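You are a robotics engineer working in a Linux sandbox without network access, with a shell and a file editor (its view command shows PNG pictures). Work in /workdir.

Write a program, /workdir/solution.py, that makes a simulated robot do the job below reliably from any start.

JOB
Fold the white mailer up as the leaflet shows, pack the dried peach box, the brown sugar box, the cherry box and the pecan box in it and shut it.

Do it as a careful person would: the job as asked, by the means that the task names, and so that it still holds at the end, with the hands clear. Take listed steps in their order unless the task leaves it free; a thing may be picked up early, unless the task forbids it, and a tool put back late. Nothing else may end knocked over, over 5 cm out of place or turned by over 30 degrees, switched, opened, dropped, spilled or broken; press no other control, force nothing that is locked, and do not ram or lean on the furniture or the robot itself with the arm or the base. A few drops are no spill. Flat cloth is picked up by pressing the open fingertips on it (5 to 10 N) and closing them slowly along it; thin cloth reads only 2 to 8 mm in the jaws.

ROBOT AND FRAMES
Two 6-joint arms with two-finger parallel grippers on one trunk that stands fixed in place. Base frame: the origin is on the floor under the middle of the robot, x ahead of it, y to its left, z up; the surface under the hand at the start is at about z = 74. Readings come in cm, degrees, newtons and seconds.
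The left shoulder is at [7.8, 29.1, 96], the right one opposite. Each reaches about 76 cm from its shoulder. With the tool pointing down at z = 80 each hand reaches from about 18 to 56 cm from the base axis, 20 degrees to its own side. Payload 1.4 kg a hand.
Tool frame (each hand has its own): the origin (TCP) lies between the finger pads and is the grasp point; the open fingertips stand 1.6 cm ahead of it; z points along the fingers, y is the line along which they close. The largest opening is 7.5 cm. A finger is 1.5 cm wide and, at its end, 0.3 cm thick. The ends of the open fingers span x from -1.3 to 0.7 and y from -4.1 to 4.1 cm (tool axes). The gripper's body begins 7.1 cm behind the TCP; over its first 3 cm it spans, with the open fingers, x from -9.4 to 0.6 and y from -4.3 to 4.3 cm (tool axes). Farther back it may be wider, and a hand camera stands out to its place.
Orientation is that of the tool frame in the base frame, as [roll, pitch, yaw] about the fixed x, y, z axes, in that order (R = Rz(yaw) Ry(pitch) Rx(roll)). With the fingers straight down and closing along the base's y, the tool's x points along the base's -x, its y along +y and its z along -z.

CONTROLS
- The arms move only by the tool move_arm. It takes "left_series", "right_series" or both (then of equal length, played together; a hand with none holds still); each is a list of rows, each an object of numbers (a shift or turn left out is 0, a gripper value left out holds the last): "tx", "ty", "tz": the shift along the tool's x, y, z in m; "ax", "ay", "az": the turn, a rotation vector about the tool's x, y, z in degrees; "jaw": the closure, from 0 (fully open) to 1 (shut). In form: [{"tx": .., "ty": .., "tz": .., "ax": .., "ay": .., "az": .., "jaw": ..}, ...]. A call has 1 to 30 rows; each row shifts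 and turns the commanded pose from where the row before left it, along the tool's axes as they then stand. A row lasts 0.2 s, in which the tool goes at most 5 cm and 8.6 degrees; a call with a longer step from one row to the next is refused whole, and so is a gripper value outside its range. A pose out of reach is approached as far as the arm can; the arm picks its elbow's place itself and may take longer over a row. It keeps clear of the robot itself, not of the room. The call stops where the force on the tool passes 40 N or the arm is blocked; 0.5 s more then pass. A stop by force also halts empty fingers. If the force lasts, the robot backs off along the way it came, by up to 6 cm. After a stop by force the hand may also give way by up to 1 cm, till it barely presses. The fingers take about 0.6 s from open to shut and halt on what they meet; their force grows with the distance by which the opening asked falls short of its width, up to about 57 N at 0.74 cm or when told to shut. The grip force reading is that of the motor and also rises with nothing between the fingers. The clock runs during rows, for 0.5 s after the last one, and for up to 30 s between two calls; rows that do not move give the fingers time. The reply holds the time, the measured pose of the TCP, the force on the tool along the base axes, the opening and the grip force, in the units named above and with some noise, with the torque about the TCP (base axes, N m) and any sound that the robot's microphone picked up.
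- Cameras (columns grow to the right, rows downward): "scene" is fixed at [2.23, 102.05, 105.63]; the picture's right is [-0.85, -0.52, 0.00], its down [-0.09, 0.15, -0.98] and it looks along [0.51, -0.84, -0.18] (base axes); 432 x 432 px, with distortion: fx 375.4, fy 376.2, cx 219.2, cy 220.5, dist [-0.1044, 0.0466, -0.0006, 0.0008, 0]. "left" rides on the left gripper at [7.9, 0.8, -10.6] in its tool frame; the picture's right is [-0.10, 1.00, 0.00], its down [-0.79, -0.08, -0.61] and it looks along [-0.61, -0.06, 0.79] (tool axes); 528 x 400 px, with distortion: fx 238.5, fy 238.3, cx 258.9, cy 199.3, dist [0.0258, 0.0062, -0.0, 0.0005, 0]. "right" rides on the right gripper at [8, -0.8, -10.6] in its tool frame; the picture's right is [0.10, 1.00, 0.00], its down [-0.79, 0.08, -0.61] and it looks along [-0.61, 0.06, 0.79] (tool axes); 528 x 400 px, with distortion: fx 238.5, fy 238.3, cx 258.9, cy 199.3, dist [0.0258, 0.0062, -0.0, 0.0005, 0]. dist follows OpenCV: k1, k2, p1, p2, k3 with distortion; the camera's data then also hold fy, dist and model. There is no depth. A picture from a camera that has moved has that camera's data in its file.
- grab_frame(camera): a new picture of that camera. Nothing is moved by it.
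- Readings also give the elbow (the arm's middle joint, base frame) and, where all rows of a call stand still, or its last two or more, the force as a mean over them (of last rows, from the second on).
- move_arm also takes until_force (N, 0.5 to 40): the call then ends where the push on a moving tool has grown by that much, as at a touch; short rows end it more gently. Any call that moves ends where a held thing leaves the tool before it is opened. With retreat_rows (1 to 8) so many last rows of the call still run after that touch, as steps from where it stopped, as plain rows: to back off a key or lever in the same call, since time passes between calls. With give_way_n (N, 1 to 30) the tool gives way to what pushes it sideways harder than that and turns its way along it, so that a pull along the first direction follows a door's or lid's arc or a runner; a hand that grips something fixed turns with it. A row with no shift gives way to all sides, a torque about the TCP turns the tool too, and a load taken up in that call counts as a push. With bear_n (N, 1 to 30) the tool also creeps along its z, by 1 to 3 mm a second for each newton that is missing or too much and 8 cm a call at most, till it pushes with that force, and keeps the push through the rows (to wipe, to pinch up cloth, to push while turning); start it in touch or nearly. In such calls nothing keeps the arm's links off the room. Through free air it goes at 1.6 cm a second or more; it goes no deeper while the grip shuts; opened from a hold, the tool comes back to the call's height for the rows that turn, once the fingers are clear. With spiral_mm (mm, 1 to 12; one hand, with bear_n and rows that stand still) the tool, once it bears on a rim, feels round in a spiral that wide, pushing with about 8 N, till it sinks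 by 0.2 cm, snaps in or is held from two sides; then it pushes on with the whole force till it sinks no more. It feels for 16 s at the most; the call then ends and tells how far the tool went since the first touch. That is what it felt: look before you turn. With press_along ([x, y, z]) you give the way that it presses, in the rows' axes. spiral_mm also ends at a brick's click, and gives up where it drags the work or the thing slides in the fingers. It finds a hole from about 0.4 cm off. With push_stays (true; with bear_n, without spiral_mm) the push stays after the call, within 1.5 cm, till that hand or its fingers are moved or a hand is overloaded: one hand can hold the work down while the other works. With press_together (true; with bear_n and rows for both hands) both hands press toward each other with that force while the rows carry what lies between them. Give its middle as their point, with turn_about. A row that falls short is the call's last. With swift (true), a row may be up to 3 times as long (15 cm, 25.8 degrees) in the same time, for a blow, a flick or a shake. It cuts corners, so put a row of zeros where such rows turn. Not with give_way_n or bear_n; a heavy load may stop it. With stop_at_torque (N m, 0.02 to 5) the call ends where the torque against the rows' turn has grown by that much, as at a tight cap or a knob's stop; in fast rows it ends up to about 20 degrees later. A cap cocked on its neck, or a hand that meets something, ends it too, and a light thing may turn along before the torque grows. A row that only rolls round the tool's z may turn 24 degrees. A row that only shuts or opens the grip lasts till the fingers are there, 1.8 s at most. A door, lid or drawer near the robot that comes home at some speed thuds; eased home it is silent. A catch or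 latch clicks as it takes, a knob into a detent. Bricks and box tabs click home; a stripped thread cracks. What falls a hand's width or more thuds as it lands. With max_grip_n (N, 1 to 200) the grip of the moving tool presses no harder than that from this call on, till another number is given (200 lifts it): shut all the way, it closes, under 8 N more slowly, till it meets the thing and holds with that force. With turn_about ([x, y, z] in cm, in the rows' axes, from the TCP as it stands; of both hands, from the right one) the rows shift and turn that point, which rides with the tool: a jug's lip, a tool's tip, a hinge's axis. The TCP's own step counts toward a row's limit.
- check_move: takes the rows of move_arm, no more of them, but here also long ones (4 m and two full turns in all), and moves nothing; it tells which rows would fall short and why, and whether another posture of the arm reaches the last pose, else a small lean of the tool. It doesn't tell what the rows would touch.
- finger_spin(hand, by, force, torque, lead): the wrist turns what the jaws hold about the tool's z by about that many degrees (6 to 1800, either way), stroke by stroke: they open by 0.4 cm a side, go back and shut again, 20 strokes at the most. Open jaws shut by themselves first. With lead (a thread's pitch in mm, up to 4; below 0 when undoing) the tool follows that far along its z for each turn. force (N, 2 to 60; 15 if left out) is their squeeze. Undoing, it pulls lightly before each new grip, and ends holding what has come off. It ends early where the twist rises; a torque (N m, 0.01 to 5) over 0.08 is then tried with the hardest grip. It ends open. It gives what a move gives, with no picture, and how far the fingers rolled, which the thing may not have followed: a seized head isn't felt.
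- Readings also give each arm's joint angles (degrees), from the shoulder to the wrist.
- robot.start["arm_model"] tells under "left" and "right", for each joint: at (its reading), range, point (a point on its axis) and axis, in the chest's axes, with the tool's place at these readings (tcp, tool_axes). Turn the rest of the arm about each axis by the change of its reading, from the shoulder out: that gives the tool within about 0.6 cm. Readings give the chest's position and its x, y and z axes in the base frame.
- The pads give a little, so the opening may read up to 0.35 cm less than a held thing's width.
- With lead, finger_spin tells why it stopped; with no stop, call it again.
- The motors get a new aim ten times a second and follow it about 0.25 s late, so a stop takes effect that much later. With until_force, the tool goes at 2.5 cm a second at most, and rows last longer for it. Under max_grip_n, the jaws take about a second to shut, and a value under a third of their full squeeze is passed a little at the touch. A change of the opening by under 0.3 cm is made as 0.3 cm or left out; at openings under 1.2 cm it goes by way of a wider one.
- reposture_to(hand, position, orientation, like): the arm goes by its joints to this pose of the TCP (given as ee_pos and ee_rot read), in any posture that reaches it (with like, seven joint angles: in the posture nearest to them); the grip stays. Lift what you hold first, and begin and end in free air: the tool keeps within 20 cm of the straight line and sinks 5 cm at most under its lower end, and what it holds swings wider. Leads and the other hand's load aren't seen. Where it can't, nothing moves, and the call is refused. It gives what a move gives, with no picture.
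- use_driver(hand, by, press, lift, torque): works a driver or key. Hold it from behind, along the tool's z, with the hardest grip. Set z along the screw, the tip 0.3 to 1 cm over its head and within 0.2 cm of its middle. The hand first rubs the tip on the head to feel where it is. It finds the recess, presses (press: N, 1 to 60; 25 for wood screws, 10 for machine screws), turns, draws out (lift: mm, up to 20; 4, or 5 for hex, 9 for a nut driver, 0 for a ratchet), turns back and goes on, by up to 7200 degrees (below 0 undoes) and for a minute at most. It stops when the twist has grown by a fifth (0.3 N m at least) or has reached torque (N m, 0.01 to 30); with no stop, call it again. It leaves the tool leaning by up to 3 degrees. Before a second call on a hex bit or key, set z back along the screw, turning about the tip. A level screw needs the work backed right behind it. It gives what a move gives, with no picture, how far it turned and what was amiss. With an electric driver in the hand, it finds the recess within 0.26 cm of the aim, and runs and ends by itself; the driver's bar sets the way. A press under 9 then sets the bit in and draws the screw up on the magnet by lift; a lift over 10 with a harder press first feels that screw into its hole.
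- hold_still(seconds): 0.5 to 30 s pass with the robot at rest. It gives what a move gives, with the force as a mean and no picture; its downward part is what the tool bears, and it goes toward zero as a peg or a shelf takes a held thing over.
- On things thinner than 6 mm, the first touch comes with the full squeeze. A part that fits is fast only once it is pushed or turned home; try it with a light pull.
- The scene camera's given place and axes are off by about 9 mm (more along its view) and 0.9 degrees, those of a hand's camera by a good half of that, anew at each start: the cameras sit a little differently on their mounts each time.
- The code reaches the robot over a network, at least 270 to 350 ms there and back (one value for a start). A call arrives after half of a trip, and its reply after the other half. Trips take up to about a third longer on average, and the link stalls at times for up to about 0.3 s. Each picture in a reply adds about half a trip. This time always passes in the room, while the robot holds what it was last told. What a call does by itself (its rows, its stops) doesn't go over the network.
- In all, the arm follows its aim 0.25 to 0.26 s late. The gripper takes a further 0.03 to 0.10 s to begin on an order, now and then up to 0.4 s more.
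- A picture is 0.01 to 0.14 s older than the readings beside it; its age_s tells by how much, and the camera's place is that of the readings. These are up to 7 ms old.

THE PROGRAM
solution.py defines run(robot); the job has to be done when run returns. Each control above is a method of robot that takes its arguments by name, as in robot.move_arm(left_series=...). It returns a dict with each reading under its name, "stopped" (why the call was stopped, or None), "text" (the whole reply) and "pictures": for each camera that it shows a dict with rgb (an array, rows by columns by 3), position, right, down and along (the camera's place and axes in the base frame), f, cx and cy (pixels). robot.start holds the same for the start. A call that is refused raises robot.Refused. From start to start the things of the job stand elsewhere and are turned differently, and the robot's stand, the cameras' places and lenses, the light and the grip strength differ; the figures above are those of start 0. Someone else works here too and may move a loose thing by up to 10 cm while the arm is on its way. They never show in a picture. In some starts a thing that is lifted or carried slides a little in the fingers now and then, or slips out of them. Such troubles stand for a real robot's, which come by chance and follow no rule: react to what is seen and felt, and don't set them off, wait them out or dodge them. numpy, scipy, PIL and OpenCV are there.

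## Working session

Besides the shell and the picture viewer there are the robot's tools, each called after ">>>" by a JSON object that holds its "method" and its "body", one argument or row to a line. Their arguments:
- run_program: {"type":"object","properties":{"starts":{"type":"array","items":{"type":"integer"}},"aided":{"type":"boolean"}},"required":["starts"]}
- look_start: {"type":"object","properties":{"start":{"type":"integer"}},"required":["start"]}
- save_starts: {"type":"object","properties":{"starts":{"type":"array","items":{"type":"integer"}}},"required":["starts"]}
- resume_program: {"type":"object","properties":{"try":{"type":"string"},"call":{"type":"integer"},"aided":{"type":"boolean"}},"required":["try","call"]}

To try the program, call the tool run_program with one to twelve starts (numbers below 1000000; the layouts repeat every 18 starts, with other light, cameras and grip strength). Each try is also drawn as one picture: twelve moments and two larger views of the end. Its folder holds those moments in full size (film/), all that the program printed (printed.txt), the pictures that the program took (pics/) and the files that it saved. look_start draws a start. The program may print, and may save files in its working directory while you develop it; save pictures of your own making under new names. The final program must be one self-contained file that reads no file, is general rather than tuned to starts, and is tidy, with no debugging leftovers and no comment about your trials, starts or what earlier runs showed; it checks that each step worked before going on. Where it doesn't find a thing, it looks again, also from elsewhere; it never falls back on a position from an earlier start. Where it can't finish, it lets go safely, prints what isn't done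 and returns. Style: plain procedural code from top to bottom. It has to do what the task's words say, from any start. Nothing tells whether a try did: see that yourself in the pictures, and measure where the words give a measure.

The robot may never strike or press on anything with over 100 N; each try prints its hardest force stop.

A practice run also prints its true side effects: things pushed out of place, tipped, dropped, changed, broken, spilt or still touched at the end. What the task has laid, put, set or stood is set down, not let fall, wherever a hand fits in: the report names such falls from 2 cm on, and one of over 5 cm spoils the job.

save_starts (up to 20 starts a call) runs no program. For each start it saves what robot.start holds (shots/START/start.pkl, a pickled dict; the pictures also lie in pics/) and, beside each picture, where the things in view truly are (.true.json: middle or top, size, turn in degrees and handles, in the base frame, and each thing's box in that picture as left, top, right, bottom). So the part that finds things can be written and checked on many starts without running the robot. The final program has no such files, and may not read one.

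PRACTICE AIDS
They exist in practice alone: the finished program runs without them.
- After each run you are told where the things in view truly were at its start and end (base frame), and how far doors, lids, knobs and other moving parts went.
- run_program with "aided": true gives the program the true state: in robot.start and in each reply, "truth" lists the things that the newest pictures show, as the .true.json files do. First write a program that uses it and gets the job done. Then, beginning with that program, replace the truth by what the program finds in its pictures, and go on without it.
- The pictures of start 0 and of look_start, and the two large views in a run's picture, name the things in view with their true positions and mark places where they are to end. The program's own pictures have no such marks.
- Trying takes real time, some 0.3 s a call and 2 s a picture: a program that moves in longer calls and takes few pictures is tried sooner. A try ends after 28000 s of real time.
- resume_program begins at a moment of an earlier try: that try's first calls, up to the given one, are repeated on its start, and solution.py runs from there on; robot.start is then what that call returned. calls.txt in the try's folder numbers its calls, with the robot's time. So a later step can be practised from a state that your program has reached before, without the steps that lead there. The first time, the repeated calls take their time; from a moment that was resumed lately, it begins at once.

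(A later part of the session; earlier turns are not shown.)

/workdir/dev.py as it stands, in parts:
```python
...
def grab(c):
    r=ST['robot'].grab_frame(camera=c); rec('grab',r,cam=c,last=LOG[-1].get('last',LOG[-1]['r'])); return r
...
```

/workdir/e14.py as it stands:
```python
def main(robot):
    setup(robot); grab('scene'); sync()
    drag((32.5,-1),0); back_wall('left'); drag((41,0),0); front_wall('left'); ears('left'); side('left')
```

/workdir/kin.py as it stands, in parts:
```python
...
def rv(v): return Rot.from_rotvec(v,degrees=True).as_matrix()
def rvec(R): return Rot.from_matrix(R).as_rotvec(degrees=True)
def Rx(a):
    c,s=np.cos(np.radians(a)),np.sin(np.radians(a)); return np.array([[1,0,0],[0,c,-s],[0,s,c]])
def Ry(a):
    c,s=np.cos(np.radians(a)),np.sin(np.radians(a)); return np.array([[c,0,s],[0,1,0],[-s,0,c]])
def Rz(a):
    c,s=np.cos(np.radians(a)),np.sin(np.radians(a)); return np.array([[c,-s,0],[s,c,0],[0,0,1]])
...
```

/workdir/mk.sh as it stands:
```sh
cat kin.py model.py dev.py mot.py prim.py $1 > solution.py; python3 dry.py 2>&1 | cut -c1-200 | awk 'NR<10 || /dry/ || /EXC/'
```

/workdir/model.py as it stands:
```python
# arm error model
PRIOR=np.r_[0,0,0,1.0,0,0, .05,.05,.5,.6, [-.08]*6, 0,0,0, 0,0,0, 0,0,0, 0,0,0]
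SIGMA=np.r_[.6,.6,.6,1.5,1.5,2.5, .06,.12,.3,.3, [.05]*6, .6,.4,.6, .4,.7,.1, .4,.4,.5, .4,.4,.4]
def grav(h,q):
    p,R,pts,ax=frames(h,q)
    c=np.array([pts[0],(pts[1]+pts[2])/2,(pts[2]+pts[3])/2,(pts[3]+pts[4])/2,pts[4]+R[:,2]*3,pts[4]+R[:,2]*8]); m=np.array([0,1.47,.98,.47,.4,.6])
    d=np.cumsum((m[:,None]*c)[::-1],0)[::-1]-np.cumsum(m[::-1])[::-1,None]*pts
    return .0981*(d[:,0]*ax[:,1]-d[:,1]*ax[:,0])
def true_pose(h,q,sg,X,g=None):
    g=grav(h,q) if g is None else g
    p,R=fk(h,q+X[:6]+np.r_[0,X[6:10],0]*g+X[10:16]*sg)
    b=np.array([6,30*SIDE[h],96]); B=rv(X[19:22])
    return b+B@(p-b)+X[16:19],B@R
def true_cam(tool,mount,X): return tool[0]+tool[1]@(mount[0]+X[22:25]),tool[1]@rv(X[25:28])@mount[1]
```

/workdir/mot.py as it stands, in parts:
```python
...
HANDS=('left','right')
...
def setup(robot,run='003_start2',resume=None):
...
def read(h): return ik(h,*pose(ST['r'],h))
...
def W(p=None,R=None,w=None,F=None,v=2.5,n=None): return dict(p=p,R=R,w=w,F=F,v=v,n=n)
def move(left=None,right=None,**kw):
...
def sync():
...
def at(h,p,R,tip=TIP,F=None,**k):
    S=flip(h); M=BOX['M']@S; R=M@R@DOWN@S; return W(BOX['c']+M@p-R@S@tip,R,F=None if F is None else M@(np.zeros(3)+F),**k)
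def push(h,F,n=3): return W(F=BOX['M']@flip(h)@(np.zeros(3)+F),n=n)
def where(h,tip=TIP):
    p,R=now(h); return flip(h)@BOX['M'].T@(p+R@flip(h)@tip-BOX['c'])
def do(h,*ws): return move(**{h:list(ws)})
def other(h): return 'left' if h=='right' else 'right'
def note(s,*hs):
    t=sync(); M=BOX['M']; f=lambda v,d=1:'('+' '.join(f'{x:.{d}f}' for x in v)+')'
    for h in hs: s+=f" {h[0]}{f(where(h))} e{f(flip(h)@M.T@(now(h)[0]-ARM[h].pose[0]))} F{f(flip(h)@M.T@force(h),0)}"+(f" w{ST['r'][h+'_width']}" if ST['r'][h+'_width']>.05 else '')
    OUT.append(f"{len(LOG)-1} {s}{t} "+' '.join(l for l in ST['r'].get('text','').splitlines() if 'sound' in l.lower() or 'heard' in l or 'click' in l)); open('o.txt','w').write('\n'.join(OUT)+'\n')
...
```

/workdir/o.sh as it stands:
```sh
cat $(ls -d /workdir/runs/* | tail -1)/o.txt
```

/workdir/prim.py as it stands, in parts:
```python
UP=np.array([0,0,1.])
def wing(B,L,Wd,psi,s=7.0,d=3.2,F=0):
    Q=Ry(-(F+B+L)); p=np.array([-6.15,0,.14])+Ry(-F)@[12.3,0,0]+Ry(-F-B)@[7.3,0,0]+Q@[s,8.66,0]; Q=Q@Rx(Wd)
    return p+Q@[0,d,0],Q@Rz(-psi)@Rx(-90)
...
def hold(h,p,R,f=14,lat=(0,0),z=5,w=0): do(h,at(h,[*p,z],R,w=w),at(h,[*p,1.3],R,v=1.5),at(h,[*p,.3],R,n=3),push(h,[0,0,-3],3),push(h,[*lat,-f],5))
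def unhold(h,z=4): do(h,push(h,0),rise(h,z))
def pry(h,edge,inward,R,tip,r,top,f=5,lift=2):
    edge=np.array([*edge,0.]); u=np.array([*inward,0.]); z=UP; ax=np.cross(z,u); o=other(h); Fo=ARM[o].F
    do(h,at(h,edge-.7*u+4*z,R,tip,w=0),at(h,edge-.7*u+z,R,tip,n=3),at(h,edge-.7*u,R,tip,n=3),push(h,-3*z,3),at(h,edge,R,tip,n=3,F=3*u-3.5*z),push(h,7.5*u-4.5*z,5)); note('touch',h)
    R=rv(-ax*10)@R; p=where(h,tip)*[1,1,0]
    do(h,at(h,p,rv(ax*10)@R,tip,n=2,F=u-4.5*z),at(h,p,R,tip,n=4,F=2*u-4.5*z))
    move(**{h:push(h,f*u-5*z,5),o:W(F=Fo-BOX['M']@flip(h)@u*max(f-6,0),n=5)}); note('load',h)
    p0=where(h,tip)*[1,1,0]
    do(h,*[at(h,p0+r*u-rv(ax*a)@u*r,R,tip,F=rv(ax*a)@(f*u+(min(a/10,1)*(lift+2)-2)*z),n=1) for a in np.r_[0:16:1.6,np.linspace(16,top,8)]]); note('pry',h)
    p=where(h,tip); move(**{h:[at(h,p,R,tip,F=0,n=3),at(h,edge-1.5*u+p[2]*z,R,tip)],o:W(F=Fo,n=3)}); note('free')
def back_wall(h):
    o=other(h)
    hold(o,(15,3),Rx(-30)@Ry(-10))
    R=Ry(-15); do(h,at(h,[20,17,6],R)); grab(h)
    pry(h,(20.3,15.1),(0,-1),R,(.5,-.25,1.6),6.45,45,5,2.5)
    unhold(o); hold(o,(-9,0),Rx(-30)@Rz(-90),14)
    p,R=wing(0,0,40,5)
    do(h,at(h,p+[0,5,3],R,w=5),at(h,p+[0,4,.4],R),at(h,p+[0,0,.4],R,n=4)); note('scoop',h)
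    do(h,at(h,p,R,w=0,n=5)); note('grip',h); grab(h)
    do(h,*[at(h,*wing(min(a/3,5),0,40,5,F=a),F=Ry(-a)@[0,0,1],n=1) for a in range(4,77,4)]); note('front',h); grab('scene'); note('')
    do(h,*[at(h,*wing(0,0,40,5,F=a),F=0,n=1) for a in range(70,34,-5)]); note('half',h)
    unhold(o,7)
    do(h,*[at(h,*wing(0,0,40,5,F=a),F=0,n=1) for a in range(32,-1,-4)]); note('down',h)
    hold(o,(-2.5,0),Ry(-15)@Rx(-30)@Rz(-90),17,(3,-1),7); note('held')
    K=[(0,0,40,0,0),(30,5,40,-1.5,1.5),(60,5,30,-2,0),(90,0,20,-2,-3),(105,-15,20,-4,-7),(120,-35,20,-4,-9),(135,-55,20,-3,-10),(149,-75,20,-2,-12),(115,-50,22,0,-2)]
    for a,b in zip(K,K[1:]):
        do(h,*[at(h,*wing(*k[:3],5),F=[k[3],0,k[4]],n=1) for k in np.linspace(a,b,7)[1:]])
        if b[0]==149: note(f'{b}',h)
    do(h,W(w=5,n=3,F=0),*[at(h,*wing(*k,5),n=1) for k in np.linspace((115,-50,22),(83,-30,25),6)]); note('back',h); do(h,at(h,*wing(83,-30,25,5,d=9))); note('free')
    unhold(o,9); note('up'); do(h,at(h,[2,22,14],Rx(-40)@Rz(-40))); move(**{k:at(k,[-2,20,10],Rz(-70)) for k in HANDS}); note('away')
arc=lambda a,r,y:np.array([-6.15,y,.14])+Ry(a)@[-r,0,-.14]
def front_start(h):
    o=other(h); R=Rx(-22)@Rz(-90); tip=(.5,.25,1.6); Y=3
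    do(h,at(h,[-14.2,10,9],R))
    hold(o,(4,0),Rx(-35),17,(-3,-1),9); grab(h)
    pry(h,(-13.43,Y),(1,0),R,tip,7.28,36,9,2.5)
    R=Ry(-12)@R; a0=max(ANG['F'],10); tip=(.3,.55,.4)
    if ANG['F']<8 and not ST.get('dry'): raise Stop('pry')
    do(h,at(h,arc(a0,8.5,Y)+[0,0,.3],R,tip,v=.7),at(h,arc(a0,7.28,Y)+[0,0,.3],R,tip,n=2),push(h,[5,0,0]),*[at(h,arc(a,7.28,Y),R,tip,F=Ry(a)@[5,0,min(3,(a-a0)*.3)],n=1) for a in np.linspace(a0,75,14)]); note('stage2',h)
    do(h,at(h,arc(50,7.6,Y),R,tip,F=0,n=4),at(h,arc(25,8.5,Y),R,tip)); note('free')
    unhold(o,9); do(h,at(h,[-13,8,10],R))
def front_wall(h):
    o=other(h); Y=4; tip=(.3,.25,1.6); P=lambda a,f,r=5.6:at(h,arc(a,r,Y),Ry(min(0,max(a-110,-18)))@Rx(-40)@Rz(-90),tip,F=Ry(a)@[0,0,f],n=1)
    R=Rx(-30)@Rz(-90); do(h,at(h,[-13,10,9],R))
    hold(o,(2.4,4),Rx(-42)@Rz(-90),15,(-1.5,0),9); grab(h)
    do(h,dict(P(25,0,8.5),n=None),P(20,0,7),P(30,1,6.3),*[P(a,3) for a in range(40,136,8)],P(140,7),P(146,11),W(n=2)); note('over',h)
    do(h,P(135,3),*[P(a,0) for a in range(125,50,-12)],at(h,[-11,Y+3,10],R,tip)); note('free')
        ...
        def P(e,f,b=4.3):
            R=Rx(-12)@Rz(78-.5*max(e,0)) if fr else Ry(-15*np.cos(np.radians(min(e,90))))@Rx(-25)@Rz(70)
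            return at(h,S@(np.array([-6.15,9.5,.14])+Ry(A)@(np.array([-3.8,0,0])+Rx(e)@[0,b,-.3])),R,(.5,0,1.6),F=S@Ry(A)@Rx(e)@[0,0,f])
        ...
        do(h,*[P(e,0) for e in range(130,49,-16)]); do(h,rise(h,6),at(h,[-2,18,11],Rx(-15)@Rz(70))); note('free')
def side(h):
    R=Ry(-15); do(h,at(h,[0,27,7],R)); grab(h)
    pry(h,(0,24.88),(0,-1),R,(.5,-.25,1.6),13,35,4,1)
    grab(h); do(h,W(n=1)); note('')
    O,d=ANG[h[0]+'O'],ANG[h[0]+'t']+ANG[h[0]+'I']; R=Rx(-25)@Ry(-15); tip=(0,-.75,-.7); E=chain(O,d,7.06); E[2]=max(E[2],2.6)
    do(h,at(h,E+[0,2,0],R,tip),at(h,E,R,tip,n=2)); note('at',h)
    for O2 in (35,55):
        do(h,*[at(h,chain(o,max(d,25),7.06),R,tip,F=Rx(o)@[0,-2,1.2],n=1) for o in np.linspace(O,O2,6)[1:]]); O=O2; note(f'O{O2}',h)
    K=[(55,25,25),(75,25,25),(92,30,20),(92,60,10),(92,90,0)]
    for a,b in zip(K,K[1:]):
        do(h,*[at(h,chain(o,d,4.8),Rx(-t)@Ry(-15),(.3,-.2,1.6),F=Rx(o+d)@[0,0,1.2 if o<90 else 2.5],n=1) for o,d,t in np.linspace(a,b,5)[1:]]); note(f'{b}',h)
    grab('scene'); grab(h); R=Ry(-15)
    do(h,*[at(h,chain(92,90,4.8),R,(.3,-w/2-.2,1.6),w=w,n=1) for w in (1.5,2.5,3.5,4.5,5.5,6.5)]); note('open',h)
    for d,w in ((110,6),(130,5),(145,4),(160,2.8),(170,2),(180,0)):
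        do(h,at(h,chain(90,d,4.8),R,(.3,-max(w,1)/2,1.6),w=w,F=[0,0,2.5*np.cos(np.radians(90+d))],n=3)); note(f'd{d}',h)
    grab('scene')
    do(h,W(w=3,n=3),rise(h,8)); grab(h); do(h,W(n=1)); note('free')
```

```bash
cd /workdir && python3 - <<'E'
s=open('prim.py').read()
a=s.index('def back_wall'); b=s.index('arc=lambda')
s=s[:a]+'''def carry(h,c,yaw,ks):
    c0=BOX['c']; y0=rvec(BOX['M'])[2]; ws=[]
    for t,(p,R) in zip(np.linspace(0,1,len(ks)),ks):
        BOX.update(c=c0+t*(np.r_[c,74]-c0),M=Rz(y0+t*(yaw-y0))); ws.append(at(h,p,R,F=0,n=1))
    do(h,*ws)
def tilted(t,F,Wd=40):
    p,R=wing(0,0,Wd,5,F=F); e=np.array([-13.43,0,0]); return e+Ry(-t)@(p-e),Ry(-t)@R
def back_wall(h):
    o=other(h)
    hold(o,(15,3),Rx(-30)@Ry(-10))
    R=Ry(-12); do(h,at(h,[20,17,6],R)); grab(h)
    pry(h,(20.3,15.1),(0,-1),R,(.5,-.25,1.6),6.45,45,5,2)
    p,R=wing(0,0,40,5)
    do(h,at(h,p+[0,5,3],R,w=5),at(h,p+[0,4,.6],R),at(h,p+[0,0,.6],R,n=4)); note('scoop',h)
    do(h,at(h,p,R,w=0,n=5)); note('grip',h); grab('scene')
    unhold(o,6); do(o,at(o,[-6,8,10],Rx(-30)@Rz(-90)))
    do(h,*[at(h,*tilted(t,0),n=1) for t in range(2,15,2)])
    carry(h,(36,-1),0,[tilted(t,0) for t in np.linspace(14,26,10)]); B=dict(BOX); note('tilt',h); BOX.update(B)
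    H=Rx(-30)@Rz(-90); do(o,at(o,[-9.3,0,6],H))
    move(**{o:[at(o,[-9.3,0,2.4],H,n=3),at(o,[-9,0,.3],H,F=-5*UP,n=6),push(o,-14*UP,5)],h:[W(n=3),at(h,*tilted(0,32),n=6)]}); note('pinned',o)
    do(h,*[at(h,*wing(3,0,40,5,F=a),F=Ry(-a)@[0,0,1],n=1) for a in range(36,77,4)]); note('front',h); BOX.update(B)
    do(h,*[at(h,*wing(0,0,40,5,F=a),F=0,n=1) for a in range(70,34,-5)]); note('half',h); BOX.update(B)
    unhold(o,8)
    carry(h,(31,-1),0,[wing(0,0,40,5,F=a) for a in np.r_[np.linspace(35,20,8),np.linspace(18,0,6)]]); note('down',h)
    hold(o,(-2.5,0),Ry(-15)@Rx(-30)@Rz(-90),17,(3,-1),7); note('held'); grab(h)
    K=[(0,0,40,0,0),(30,5,40,-1.5,1.5),(60,5,30,-2,0),(90,0,20,-2,-3),(105,-15,20,-4,-7),(120,-35,20,-4,-9),(135,-55,20,-3,-10),(149,-75,20,-2,-12),(115,-50,22,0,-2)]
    for a,b in zip(K,K[1:]):
        do(h,*[at(h,*wing(*k[:3],5),F=[k[3],0,k[4]],n=1) for k in np.linspace(a,b,7)[1:]])
        if b[0] in(149,115): note(f'{b}',h)
    do(h,W(w=5,n=3,F=0),*[at(h,*wing(*k,5),n=1) for k in np.linspace((115,-50,22),(83,-30,25),6)]); note('back',h); do(h,at(h,*wing(83,-30,25,5,d=9))); grab('scene'); note('free')
    unhold(o,9); note('up'); do(h,at(h,[2,22,14],Rx(-40)@Rz(-40))); note('away'); move(**{k:at(k,[-2,20,10],Rz(-70)) for k in HANDS}); note('away')
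'''+s[b:]
a=s.index('def front_start'); b=s.index('def front_wall'); s=s[:a]+s[b:]
s=s.replace("R=rv(-ax*10)@R; p=where","p=where").replace("do(h,at(h,p,rv(ax*10)@R,tip,n=2,F=u-4.5*z),at(h,p,R,tip,n=4,F=2*u-4.5*z))","do(h,at(h,p,R,tip,n=2,F=u-4.5*z),W(n=1))")
open('prim.py','w').write(s)
E
sed -i 's/drag((32.5,-1),0)/drag((30,0),0)/' e14.py; sh mk.sh e14.py
```

```text
REACH 31 left [33.62 12.16 88.33] [  6.82  20.74 165.63 -86.9   26.56 -10.69]
REACH 32 left [33.42 12.16 88.26] [  6.85  20.25 165.86 -86.1   26.58 -10.46]
dry ok 90
```

```bash
cd /workdir && sed -i 's/(90,0,20,-2,-3),(105,-15,20,-4,-7)/(88,-6,20,-2,-3),(105,-22,20,-4,-7)/; s/(120,-35,20,-4,-9)/(120,-39,20,-4,-9)/' prim.py; sh mk.sh e14.py
```

```text
dry ok 90
```

>>> {"method": "run_program", "body": {
  "starts": [2],
  "aided": true
}}

```text
start 2: the program ran to its end; ended at 216 s after 90 calls; force stops 0; side effects: gift is still touched; picture: runs/038_start2/film.png
truly, at the start (base frame, cm): white mailer middle [39.0, 1.5, 74.1], turned -98.0 degrees; dried peach box middle [56.1, 38.4, 75.2], turned -106.0 degrees; white mailer inside top [39.4, 1.5, 74.3], turned -98.0 degrees; brown sugar box middle [49.1, -33.2, 75.2], turned 78.0 degrees; cherry box middle [35.1, 34.0, 75.0], turned 117.0 degrees; pecan box middle [29.1, -28.4, 75.0], turned 1.0 degrees; white mailer left front ear middle [31.1, 15.0, 74.1], turned to -0.0 degrees (shut 90.0, open 0.0); white mailer right front ear middle [27.8, -9.3, 74.1], turned to -0.0 degrees (shut 90.0, open 0.0); white mailer left outer wall middle [40.9, 14.9, 74.1], turned to 0.0 degrees (shut 90.0, open 0.0); white mailer left wall top middle [41.4, 18.8, 74.1], turned to 0.0 degrees (shut 90.0, open 0.0); white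 mailer front wall middle [29.4, 2.8, 74.1], turned to 0.0 degrees (shut 90.0, open 0.0); white mailer left inner wall middle [41.9, 22.7, 74.1], turned to 0.0 degrees (shut 90.0, open 0.0); white mailer right outer wall middle [37.2, -11.9, 74.1], turned to -0.0 degrees (shut 90.0, open 0.0); white mailer right wall top middle [36.7, -15.8, 74.1], turned to 0.0 degrees (shut 90.0, open 0.0); white mailer right inner wall middle [36.2, -19.7, 74.1], turned to 0.0 degrees (shut 90.0, open 0.0); white mailer left back ear middle [50.3, 12.4, 74.1], turned to 0.0 degrees (shut 90.0, open 0.0)
truly, at the end (base frame, cm): white mailer middle [41.0, -0.1, 74.1], turned -90.0 degrees; dried peach box middle [56.1, 38.4, 75.2], turned -106.0 degrees; white mailer inside top [41.4, -0.1, 74.3], turned -90.0 degrees; brown sugar box middle [49.1, -33.2, 75.2], turned 78.0 degrees; cherry box middle [35.1, 34.0, 75.0], turned 117.0 degrees; pecan box middle [29.0, -29.1, 75.0], turned -3.0 degrees; white mailer back wall middle [49.1, -0.1, 77.3], turned to 58.3 degrees (shut 90.0, open 0.0); white mailer right outer wall middle [41.0, -13.6, 74.2], turned to 0.0 degrees (shut 90.0, open 0.0); white mailer left front ear middle [35.4, 10.2, 78.5], turned to 74.4 degrees (shut 90.0, open 0.0); white mailer right back ear middle [49.3, -12.3, 76.9], turned to -7.6 degrees (shut 90.0, open 0.0); white mailer left back ear middle [46.8, 10.2, 78.5], turned to 74.3 degrees (shut 90.0, open 0.0); white mailer front wall middle [33.1, -0.1, 77.3], turned to 59.9 degrees (shut 90.0, open 0.0); white mailer left outer wall middle [41.0, 13.4, 74.2], turned to 0.0 degrees (shut 90.0, open 0.0); white mailer right wall top middle [41.0, -17.6, 74.2], turned to -0.1 degrees (shut 90.0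, open 0.0); white mailer right front ear middle [32.8, -12.3, 77.0], turned to -6.7 degrees (shut 90.0, open 0.0); white mailer left wall top middle [41.0, 17.4, 74.2], turned to 10.0 degrees (shut 90.0, open 0.0)
truly, parts that move: white mailer left front ear turns from 90 (shut) to 0 (open) degrees: -0 at the start, -17.6 to 142.9 on the way, 74.4 at the end; white mailer right front ear turns from 90 (shut) to 0 (open) degrees: -0 at the start, -17.6 to 4.5 on the way, -6.7 at the end; white mailer left outer wall turns from 90 (shut) to 0 (open) degrees: 0 at the start, 0 to 2 on the way, 0 at the end; white mailer left wall top turns from 90 (shut) to 0 (open) degrees: 0 at the start, -0.1 to 10 on the way, 10 at the end; white mailer front wall turns from 90 (shut) to 0 (open) degrees: 0 at the start, 0 to 143.6 on the way, 59.9 at the end; white mailer left inner wall turns from 90 (shut) to 0 (open) degrees: 0 at the start, 0 to 4.1 on the way, 4.1 at the end; white mailer right outer wall turns from 90 (shut) to 0 (open) degrees: -0 at the start, -0 to 1.9 on the way, 0 at the end; white mailer right wall top turns from 90 (shut) to 0 (open) degrees: 0 at the start, -0.1 to 0.5 on the way, -0.1 at the end
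```

```bash
cd /workdir && sh o.sh
```

```text
3 drag M[31.4, 0.5, 74.1] -2 t0 
4 drag M[29.9, 0.1, 74.2] 0 t0 
5 dragged M[29.9, 0.0, 74.2] 0 t0 
9 touch l(20.5 15.2 0.1) e(-0.3 -0.1 -0.0) F(0 -7 -5) 
11 load l(20.6 15.2 0.2) e(0.1 -0.0 0.1) F(0 -5 -6) 
12 pry l(20.6 13.8 4.0) e(0.0 0.5 -0.6) F(-1 -6 -0) lW=38 
13 free lW=14 
14 scoop l(20.0 11.3 2.3) e(-0.4 0.2 -0.5) F(0 -0 1) w4.97 lW=16 
15 grip l(20.1 11.2 2.2) e(-0.3 0.0 0.0) F(0 -0 0) w0.2 lW=40 
20 tilt l(17.8 10.5 16.1) e(-0.5 0.2 -0.7) F(1 -1 -0) w0.2 B=2 L=3 lW=32 rfe=4 M[34.3, -1.1, 79.6] 3 t20 
22 pinned r(-8.3 0.1 0.6) e(-0.3 0.1 0.3) F(1 -1 -15) F=26 B=5 L=-1 lW=41 rfe=1 M[35.0, -1.0, 77.0] 0 t27 
23 front l(2.3 11.4 26.0) e(0.4 0.6 -0.5) F(5 -9 -3) w0.2 F=73 B=4 L=0 lO=1 lW=40 rO=2 M[31.1, -0.8, 80.1] 2 t74 
24 half l(15.6 11.1 15.9) e(-0.3 0.4 -1.2) F(-1 0 2) w0.2 F=30 B=2 L=1 lO=2 lW=42 M[34.8, -0.8, 77.3] 1 t30 
26 down l(20.1 11.3 2.4) e(0.0 -0.2 0.2) F(-1 1 0) w0.2 F=31 B=-0 lO=0 lW=39 rO=0 M[31.4, -1.4, 74.2] 0 t0 
27 held B=1 L=-0 M[31.2, -1.2, 74.1] 0 t0 
35 (149, -75, 20, -2, -12) l(0.6 11.8 11.0) e(-0.1 0.1 0.0) F(-1 -3 -14) w0.2 B=146 L=-70 lbe=-23 lW=20 rbe=-23 M[31.3, -1.2, 74.1] 0 t0 
36 (115, -50, 22, 0, -2) l(5.3 11.8 13.7) e(0.3 0.1 0.1) F(-1 0 -2) w0.2 B=108 L=-41 lbe=-10 lW=23 rbe=-10 
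37 back l(10.1 11.5 13.8) e(-0.1 -0.1 0.0) F(-1 1 0) w4.97 B=76 L=-32 lW=24 
39 free B=68 lW=22 
40 up 
41 away 
42 away 
44 drag lbe=-9 rbe=-9 M[40.8, -0.1, 74.2] 0 t0 
45 dragged M[41.0, -0.1, 74.2] 0 t0 
49 over l(-2.1 3.2 3.9) e(-0.3 -0.6 0.3) F(6 2 -7) F=144 B=62 lfe=-18 rfe=-18 
50 free F=75 L=-33 lfe=-7 rfe=-7 
54 ear l(6.0 6.6 4.4) e(0.3 0.0 -0.1) F(0 -0 0) B=58 lbe=144 rbe=-8 
56 free 
59 ear l(-5.1 6.5 4.2) e(-1.0 0.3 -0.3) F(-0 -1 1) F=60 lfe=143 lbe=74 
61 free lfe=74 
64 touch l(0.1 25.4 0.1) e(-0.4 0.2 -0.0) F(1 -8 -6) 
66 load l(0.1 25.1 0.1) e(0.0 -0.2 -0.0) F(-0 -4 -4) 
67 pry l(0.1 21.2 7.4) e(0.0 -1.5 -0.2) F(-1 -1 1) 
68 free 
70  
71 at l(0.4 25.3 0.2) e(-0.2 0.7 -0.0) F(1 -2 -1) 
72 O35 l(0.6 19.1 8.5) e(0.0 -0.5 -0.1) F(-1 0 3) lt=10 lI=4 
73 O55 l(0.2 14.6 11.2) e(-0.4 -0.8 -0.2) F(-0 -0 -0) 
74 (75, 25, 25) l(0.1 10.9 12.5) e(-0.1 -0.4 -0.1) F(-0 -0 -0) 
75 (92, 30, 20) l(-0.3 6.4 11.9) e(-0.5 -0.7 -0.4) F(-0 0 1) 
76 (92, 60, 10) l(-0.3 4.8 9.7) e(-0.6 -0.4 -0.7) F(-1 1 2) 
77 (92, 90, 0) l(-0.5 4.9 7.0) e(-0.7 0.4 -1.0) F(-0 1 2) 
80 open l(-0.6 8.1 6.9) e(-0.8 0.3 -1.1) F(0 0 1) w6.5 
81 d110 l(-0.6 8.0 5.4) e(-0.8 0.3 -1.0) F(0 0 1) w6.0 
82 d130 l(-0.6 8.0 4.0) e(-0.9 0.1 -0.8) F(1 1 1) w5.0 
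83 d145 l(-0.6 8.3 3.2) e(-0.9 -0.0 -0.7) F(0 1 1) w4.0 
84 d160 l(-0.5 9.1 2.5) e(-0.7 0.3 -0.7) F(-0 0 3) w2.8 
85 d170 l(-0.5 9.2 2.2) e(-0.8 0.0 -0.6) F(0 1 3) w2.0 
86 d180 l(-0.3 9.4 2.3) e(-0.5 -0.1 -0.4) F(0 1 2) 
90 free 
```

```bash
cd /workdir && python3 - <<'E'
s=open('prim.py').read()
s=s.replace("def side(h):\n","def side(h):\n    o=other(h); hold(o,(0,3),Rx(-35)@Rz(-90),14,(0,-2),10)\n")
open('prim.py','w').write(s)
E
cat > e15.py <<'E'
def main(robot):
    setup(robot,resume=('038',61)); h='left'; grab(h); sync(); unhold('right',9)
    Y=3; tip=(.3,.25,1.6); P=lambda a,f,r=5.6:at(h,arc(a,r,Y),Ry(-18)@Rx(-30)@Rz(-90),tip,F=Ry(a)@[0,0,f])
    do(h,at(h,[-12,10,10],Rx(-30)@Rz(-90)),P(40,0,9),P(45,0)); grab(h)
    do(h,*[P(a,1) for a in range(50,96,5)]); note('pushed',h); do(h,*[P(a,0) for a in range(90,44,-5)]); note('free')
    robot.hold_still(seconds=20); do(h,P(40,0,9),at(h,[-12,10,10],Rx(-30)@Rz(-90))); note('later'); do(h,at(h,[-4,24,11],Rz(-40)))
    side(h)
E
sh mk.sh e15.py
```

```text
dry ok 40
```

>>> {"method": "resume_program", "body": {
  "try": "038_start2",
  "call": 61,
  "aided": true
}}

```text
start 2: the program ran to its end; ended at 264 s after 40 calls; force stops 0; side effects: gift is still touched; picture: runs/039_start2/film.png
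truly, at the start (base frame, cm): white mailer middle [39.0, 1.5, 74.1], turned -98.0 degrees; dried peach box middle [56.1, 38.4, 75.2], turned -106.0 degrees; white mailer inside top [39.4, 1.5, 74.3], turned -98.0 degrees; brown sugar box middle [49.1, -33.2, 75.2], turned 78.0 degrees; cherry box middle [35.1, 34.0, 75.0], turned 117.0 degrees; pecan box middle [29.1, -28.4, 75.0], turned 1.0 degrees; white mailer left front ear middle [31.1, 15.0, 74.1], turned to -0.0 degrees (shut 90.0, open 0.0); white mailer right front ear middle [27.8, -9.3, 74.1], turned to -0.0 degrees (shut 90.0, open 0.0); white mailer left outer wall middle [40.9, 14.9, 74.1], turned to 0.0 degrees (shut 90.0, open 0.0); white mailer left wall top middle [41.4, 18.8, 74.1], turned to 0.0 degrees (shut 90.0, open 0.0); white mailer front wall middle [29.4, 2.8, 74.1], turned to 0.0 degrees (shut 90.0, open 0.0); white mailer left inner wall middle [41.9, 22.7, 74.1], turned to 0.0 degrees (shut 90.0, open 0.0); white mailer right outer wall middle [37.2, -11.9, 74.1], turned to -0.0 degrees (shut 90.0, open 0.0); white mailer right wall top middle [36.7, -15.8, 74.1], turned to 0.0 degrees (shut 90.0, open 0.0); white mailer right inner wall middle [36.2, -19.7, 74.1], turned to 0.0 degrees (shut 90.0, open 0.0); white mailer left back ear middle [50.3, 12.4, 74.1], turned to 0.0 degrees (shut 90.0, open 0.0)
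truly, at the end (base frame, cm): white mailer middle [45.3, -0.4, 74.1], turned -96.0 degrees; dried peach box middle [56.1, 38.4, 75.2], turned -106.0 degrees; white mailer inside top [45.7, -0.4, 74.3], turned -96.0 degrees; brown sugar box middle [49.1, -33.2, 75.2], turned 78.0 degrees; cherry box middle [35.1, 34.0, 75.0], turned 117.0 degrees; pecan box middle [29.0, -29.1, 75.0], turned -3.0 degrees; white mailer front wall middle [37.8, 0.4, 77.5], turned to 67.4 degrees (shut 90.0, open 0.0); white mailer left front ear middle [41.4, 10.3, 78.4], turned to 74.4 degrees (shut 90.0, open 0.0); white mailer back wall middle [53.3, -1.2, 77.3], turned to 58.5 degrees (shut 90.0, open 0.0); white mailer left back ear middle [52.1, 9.2, 78.5], turned to 74.3 degrees (shut 90.0, open 0.0); white mailer right outer wall middle [43.9, -13.8, 74.2], turned to 0.0 degrees (shut 90.0, open 0.0); white mailer right front ear middle [36.2, -11.7, 77.3], turned to -6.7 degrees (shut 90.0, open 0.0); white mailer right back ear middle [52.2, -13.4, 77.0], turned to -6.8 degrees (shut 90.0, open 0.0); white mailer left outer wall middle [46.7, 13.0, 74.2], turned to 0.7 degrees (shut 90.0, open 0.0); white mailer right wall top middle [43.4, -17.8, 74.2], turned to -0.1 degrees (shut 90.0, open 0.0); white mailer left wall top middle [47.2, 17.0, 74.2], turned to -0.7 degrees (shut 90.0, open 0.0)
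truly, parts that move: white mailer left front ear turns from 90 (shut) to 0 (open) degrees: -0 at the start, -17.6 to 142.9 on the way, 74.4 at the end; white mailer right front ear turns from 90 (shut) to 0 (open) degrees: -0 at the start, -17.6 to 4.5 on the way, -6.7 at the end; white mailer left outer wall turns from 90 (shut) to 0 (open) degrees: 0 at the start, 0 to 2 on the way, 0.7 at the end; white mailer left wall top turns from 90 (shut) to 0 (open) degrees: 0 at the start, -0.7 to 0 on the way, -0.7 at the end; white mailer front wall turns from 90 (shut) to 0 (open) degrees: 0 at the start, 0 to 143.6 on the way, 67.4 at the end; white mailer left inner wall turns from 90 (shut) to 0 (open) degrees: 0 at the start, -0.7 to 0.1 on the way, -0.7 at the end; white mailer right outer wall turns from 90 (shut) to 0 (open) degrees: -0 at the start, -0 to 1.9 on the way, 0 at the end; white mailer right wall top turns from 90 (shut) to 0 (open) degrees: 0 at the start, -0.1 to 0.5 on the way, -0.1 at the end
```

```bash
cd /workdir && sh o.sh
```

```text
6 pushed l(-8.6 2.4 5.8) e(0.3 -0.0 0.0) F(-0 1 2) F=67 rbe=-7 M[43.7, -0.3, 74.6] -3 t4 
7 free M[45.3, -0.4, 74.1] -6 t0 
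8 later 
13 touch l(0.2 26.0 0.1) e(-0.3 0.8 -0.1) F(-0 -9 -4) 
15 load l(0.2 25.9 0.0) e(-0.0 -0.1 -0.1) F(-1 -4 -3) 
16 pry l(-0.3 21.7 6.9) e(-0.5 -1.7 -0.7) F(-1 -1 2) lt=-1 lI=-1 
17 free 
19  
20 at l(0.6 25.5 0.2) e(0.0 0.9 -0.1) F(0 -2 0) 
21 O35 l(0.1 18.4 8.5) e(-0.5 -1.2 -0.1) F(-1 0 1) 
22 O55 l(-0.2 14.6 10.9) e(-0.7 -0.7 -0.5) F(-0 -1 -0) 
23 (75, 25, 25) l(-0.4 10.7 12.1) e(-0.7 -0.6 -0.5) F(-0 1 2) 
24 (92, 30, 20) l(-0.4 6.3 11.8) e(-0.6 -0.8 -0.4) F(-0 -0 0) 
25 (92, 60, 10) l(-0.4 4.9 9.6) e(-0.7 -0.4 -0.9) F(-0 0 1) 
26 (92, 90, 0) l(-0.6 4.7 6.8) e(-0.8 0.2 -1.2) F(-0 1 2) 
29 open l(-0.8 8.1 6.5) e(-1.0 0.3 -1.4) F(0 0 2) w6.5 
30 d110 l(-0.6 8.0 5.5) e(-0.9 0.2 -0.9) F(0 0 0) w6.0 
31 d130 l(-0.6 8.0 4.1) e(-0.9 0.0 -0.7) F(0 0 0) w5.0 
32 d145 l(-0.4 8.3 3.3) e(-0.7 -0.0 -0.5) F(0 0 0) w4.0 
33 d160 l(-0.4 8.8 2.6) e(-0.6 -0.0 -0.6) F(0 0 1) w2.8 
34 d170 l(-0.3 9.2 2.3) e(-0.6 0.0 -0.6) F(-0 0 2) w2.0 
35 d180 l(-0.0 9.4 2.3) e(-0.3 -0.1 -0.4) F(0 0 1) 
39 free 
```

```bash
cd /workdir && python3 - <<'E'
s=open('prim.py').read()
a=s.index("    do(h,at(h,edge-.7*u+4*z"); b=s.index("    p=where(h,tip)*[1,1,0]")
s=s[:a]+'''    do(h,at(h,edge-.8*u+4*z,R,tip,w=0),at(h,edge-.8*u+z,R,tip,n=3),at(h,edge-.8*u,R,tip,n=3),push(h,-3*z,3),at(h,edge,R,tip,n=3,F=3*u-3.5*z))
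    for lat,dn in ((6,4),(8,4),(8,2.7),(8,1.4),(8,0)):
        do(h,push(h,lat*u-dn*z)); note(f'touch{dn}',h)
        if (where(h,tip)-edge)@u>-.45: break
'''+s[b:]
open('prim.py','w').write(s)
E
cat > e15.py <<'E'
def main(robot):
    setup(robot,resume=('038',61)); h='left'; grab(h); sync()
    Y=4; tip=(.3,.25,1.6); P=lambda a,f,r=5.6:at(h,arc(a,r,Y),Ry(-18)@Rx(-30)@Rz(-90),tip,F=Ry(a)@[0,0,f])
    do(h,at(h,[-12,10,10],Rx(-30)@Rz(-90)),P(40,0,9),P(45,0)); grab(h)
    do(h,*[P(a,1) for a in range(50,96,5)]); note('pushed',h); do(h,*[P(a,0) for a in range(90,44,-5)]); note('free')
    do(h,P(40,0,9),at(h,[-12,10,10],Rx(-30)@Rz(-90))); note('later'); do(h,at(h,[-4,24,11],Rz(-40))); unhold('right',3)
    side(h)
E
sh mk.sh e15.py
```

```text
dry ok 41
```

>>> {"method": "resume_program", "body": {
  "try": "038_start2",
  "call": 61,
  "aided": true
}}

```text
start 2: the program ran to its end; ended at 244 s after 41 calls; force stops 0; side effects: gift is still touched; picture: runs/040_start2/film.png
truly, at the start (base frame, cm): white mailer middle [39.0, 1.5, 74.1], turned -98.0 degrees; dried peach box middle [56.1, 38.4, 75.2], turned -106.0 degrees; white mailer inside top [39.4, 1.5, 74.3], turned -98.0 degrees; brown sugar box middle [49.1, -33.2, 75.2], turned 78.0 degrees; cherry box middle [35.1, 34.0, 75.0], turned 117.0 degrees; pecan box middle [29.1, -28.4, 75.0], turned 1.0 degrees; white mailer left front ear middle [31.1, 15.0, 74.1], turned to -0.0 degrees (shut 90.0, open 0.0); white mailer right front ear middle [27.8, -9.3, 74.1], turned to -0.0 degrees (shut 90.0, open 0.0); white mailer left outer wall middle [40.9, 14.9, 74.1], turned to 0.0 degrees (shut 90.0, open 0.0); white mailer left wall top middle [41.4, 18.8, 74.1],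 turned to 0.0 degrees (shut 90.0, open 0.0); white mailer front wall middle [29.4, 2.8, 74.1], turned to 0.0 degrees (shut 90.0, open 0.0); white mailer left inner wall middle [41.9, 22.7, 74.1], turned to 0.0 degrees (shut 90.0, open 0.0); white mailer right outer wall middle [37.2, -11.9, 74.1], turned to -0.0 degrees (shut 90.0, open 0.0); white mailer right wall top middle [36.7, -15.8, 74.1], turned to 0.0 degrees (shut 90.0, open 0.0); white mailer right inner wall middle [36.2, -19.7, 74.1], turned to 0.0 degrees (shut 90.0, open 0.0); white mailer left back ear middle [50.3, 12.4, 74.1], turned to 0.0 degrees (shut 90.0, open 0.0)
truly, at the end (base frame, cm): white mailer middle [41.1, 0.0, 74.1], turned -90.0 degrees; dried peach box middle [56.1, 38.4, 75.2], turned -106.0 degrees; white mailer inside top [41.5, 0.0, 74.3], turned -90.0 degrees; cherry box middle [35.1, 34.0, 75.0], turned 117.0 degrees; pecan box middle [29.0, -29.1, 75.0], turned -3.0 degrees; white mailer front wall middle [34.0, 0.0, 77.7], turned to 75.2 degrees (shut 90.0, open 0.0); white mailer left front ear middle [36.6, 10.2, 78.2], turned to 74.4 degrees (shut 90.0, open 0.0); white mailer back wall middle [49.2, 0.0, 77.3], turned to 58.3 degrees (shut 90.0, open 0.0); white mailer right outer wall middle [41.1, -13.5, 74.2], turned to 0.0 degrees (shut 90.0, open 0.0); white mailer left back ear middle [46.8, 10.2, 78.5], turned to 74.3 degrees (shut 90.0, open 0.0); white mailer right front ear middle [33.7, -12.3, 77.5], turned to -6.7 degrees (shut 90.0, open 0.0); white mailer right back ear middle [49.4, -12.3, 77.0], turned to -7.6 degrees (shut 90.0, open 0.0); white mailer left outer wall middle [41.1, 13.5, 74.2], turned to 1.2 degrees (shut 90.0, open 0.0); white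 mailer right wall top middle [41.1, -17.5, 74.2], turned to -0.1 degrees (shut 90.0, open 0.0); white mailer left wall top middle [41.1, 17.5, 74.3], turned to -1.2 degrees (shut 90.0, open 0.0); white mailer left lid wing middle [56.1, 11.2, 83.8], turned to 21.5 degrees (shut 90.0, open 0.0)
truly, parts that move: white mailer left front ear turns from 90 (shut) to 0 (open) degrees: -0 at the start, -0 to 74.4 on the way, 74.4 at the end; white mailer right front ear turns from 90 (shut) to 0 (open) degrees: -0 at the start, -6.7 to -0 on the way, -6.7 at the end; white mailer left outer wall turns from 90 (shut) to 0 (open) degrees: 0 at the start, 0 to 1.2 on the way, 1.2 at the end; white mailer left wall top turns from 90 (shut) to 0 (open) degrees: 0 at the start, -1.2 to 0 on the way, -1.2 at the end; white mailer front wall turns from 90 (shut) to 0 (open) degrees: 0 at the start, 0 to 92 on the way, 75.2 at the end; white mailer left inner wall turns from 90 (shut) to 0 (open) degrees: 0 at the start, -1.2 to 0 on the way, -1.2 at the end; white mailer right outer wall turns from 90 (shut) to 0 (open) degrees: -0 at the start, -0 to -0 on the way, 0 at the end; white mailer right wall top turns from 90 (shut) to 0 (open) degrees: 0 at the start, -0.1 to 0 on the way, -0.1 at the end
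```

```bash
cd /workdir && sh o.sh
```

```text
5 pushed l(-6.4 3.5 5.7) e(-0.3 -0.3 -0.1) F(-0 3 3) F=92 
6 free F=75 
7 later 
14 touch4 l(-0.1 26.1 0.1) e(-0.5 1.0 -0.0) F(0 -8 -4) M[41.1, 0.0, 74.1] 0 t0 
15 touch4 l(-0.1 25.2 0.1) e(-0.5 0.1 -0.0) F(0 -8 -4) 
17 load l(-0.1 25.0 0.1) e(0.0 -0.1 -0.0) F(-0 -4 -4) 
18 pry l(-0.1 21.2 7.4) e(-0.0 -1.4 -0.2) F(-1 -1 2) lO=1 lt=-1 lI=-1 
19 free 
21  
22 at l(0.3 25.2 0.2) e(-0.3 0.5 -0.0) F(0 -1 0) 
23 O35 l(0.5 18.6 8.9) e(-0.1 -1.0 0.3) F(-0 0 -0) 
24 O55 l(0.2 14.7 11.4) e(-0.3 -0.6 0.0) F(-0 -1 -1) 
25 (75, 25, 25) l(-0.0 10.8 12.6) e(-0.3 -0.4 -0.1) F(-0 0 1) 
26 (92, 30, 20) l(-0.2 6.3 12.0) e(-0.5 -0.8 -0.3) F(-0 0 1) 
27 (92, 60, 10) l(-0.3 4.8 9.8) e(-0.6 -0.5 -0.7) F(-0 1 1) 
28 (92, 90, 0) l(-0.5 4.9 7.0) e(-0.7 0.4 -0.9) F(-0 0 2) 
31 open l(-0.7 8.1 7.0) e(-0.9 0.3 -0.9) F(1 0 -0) w6.5 
32 d110 l(-0.6 8.1 5.6) e(-0.8 0.4 -0.8) F(0 0 -0) w6.0 
33 d130 l(-0.6 8.2 4.2) e(-0.8 0.2 -0.7) F(0 0 0) w5.0 
34 d145 l(-0.3 8.6 3.4) e(-0.5 0.2 -0.4) F(0 -0 -1) w4.0 
35 d160 l(-0.3 8.8 2.8) e(-0.6 0.0 -0.4) F(0 0 1) w2.8 
36 d170 l(-0.3 9.2 2.5) e(-0.6 -0.0 -0.4) F(0 0 1) w2.0 
37 d180 l(-0.1 9.5 2.5) e(-0.4 -0.0 -0.2) F(0 0 0) 
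41 free 
```

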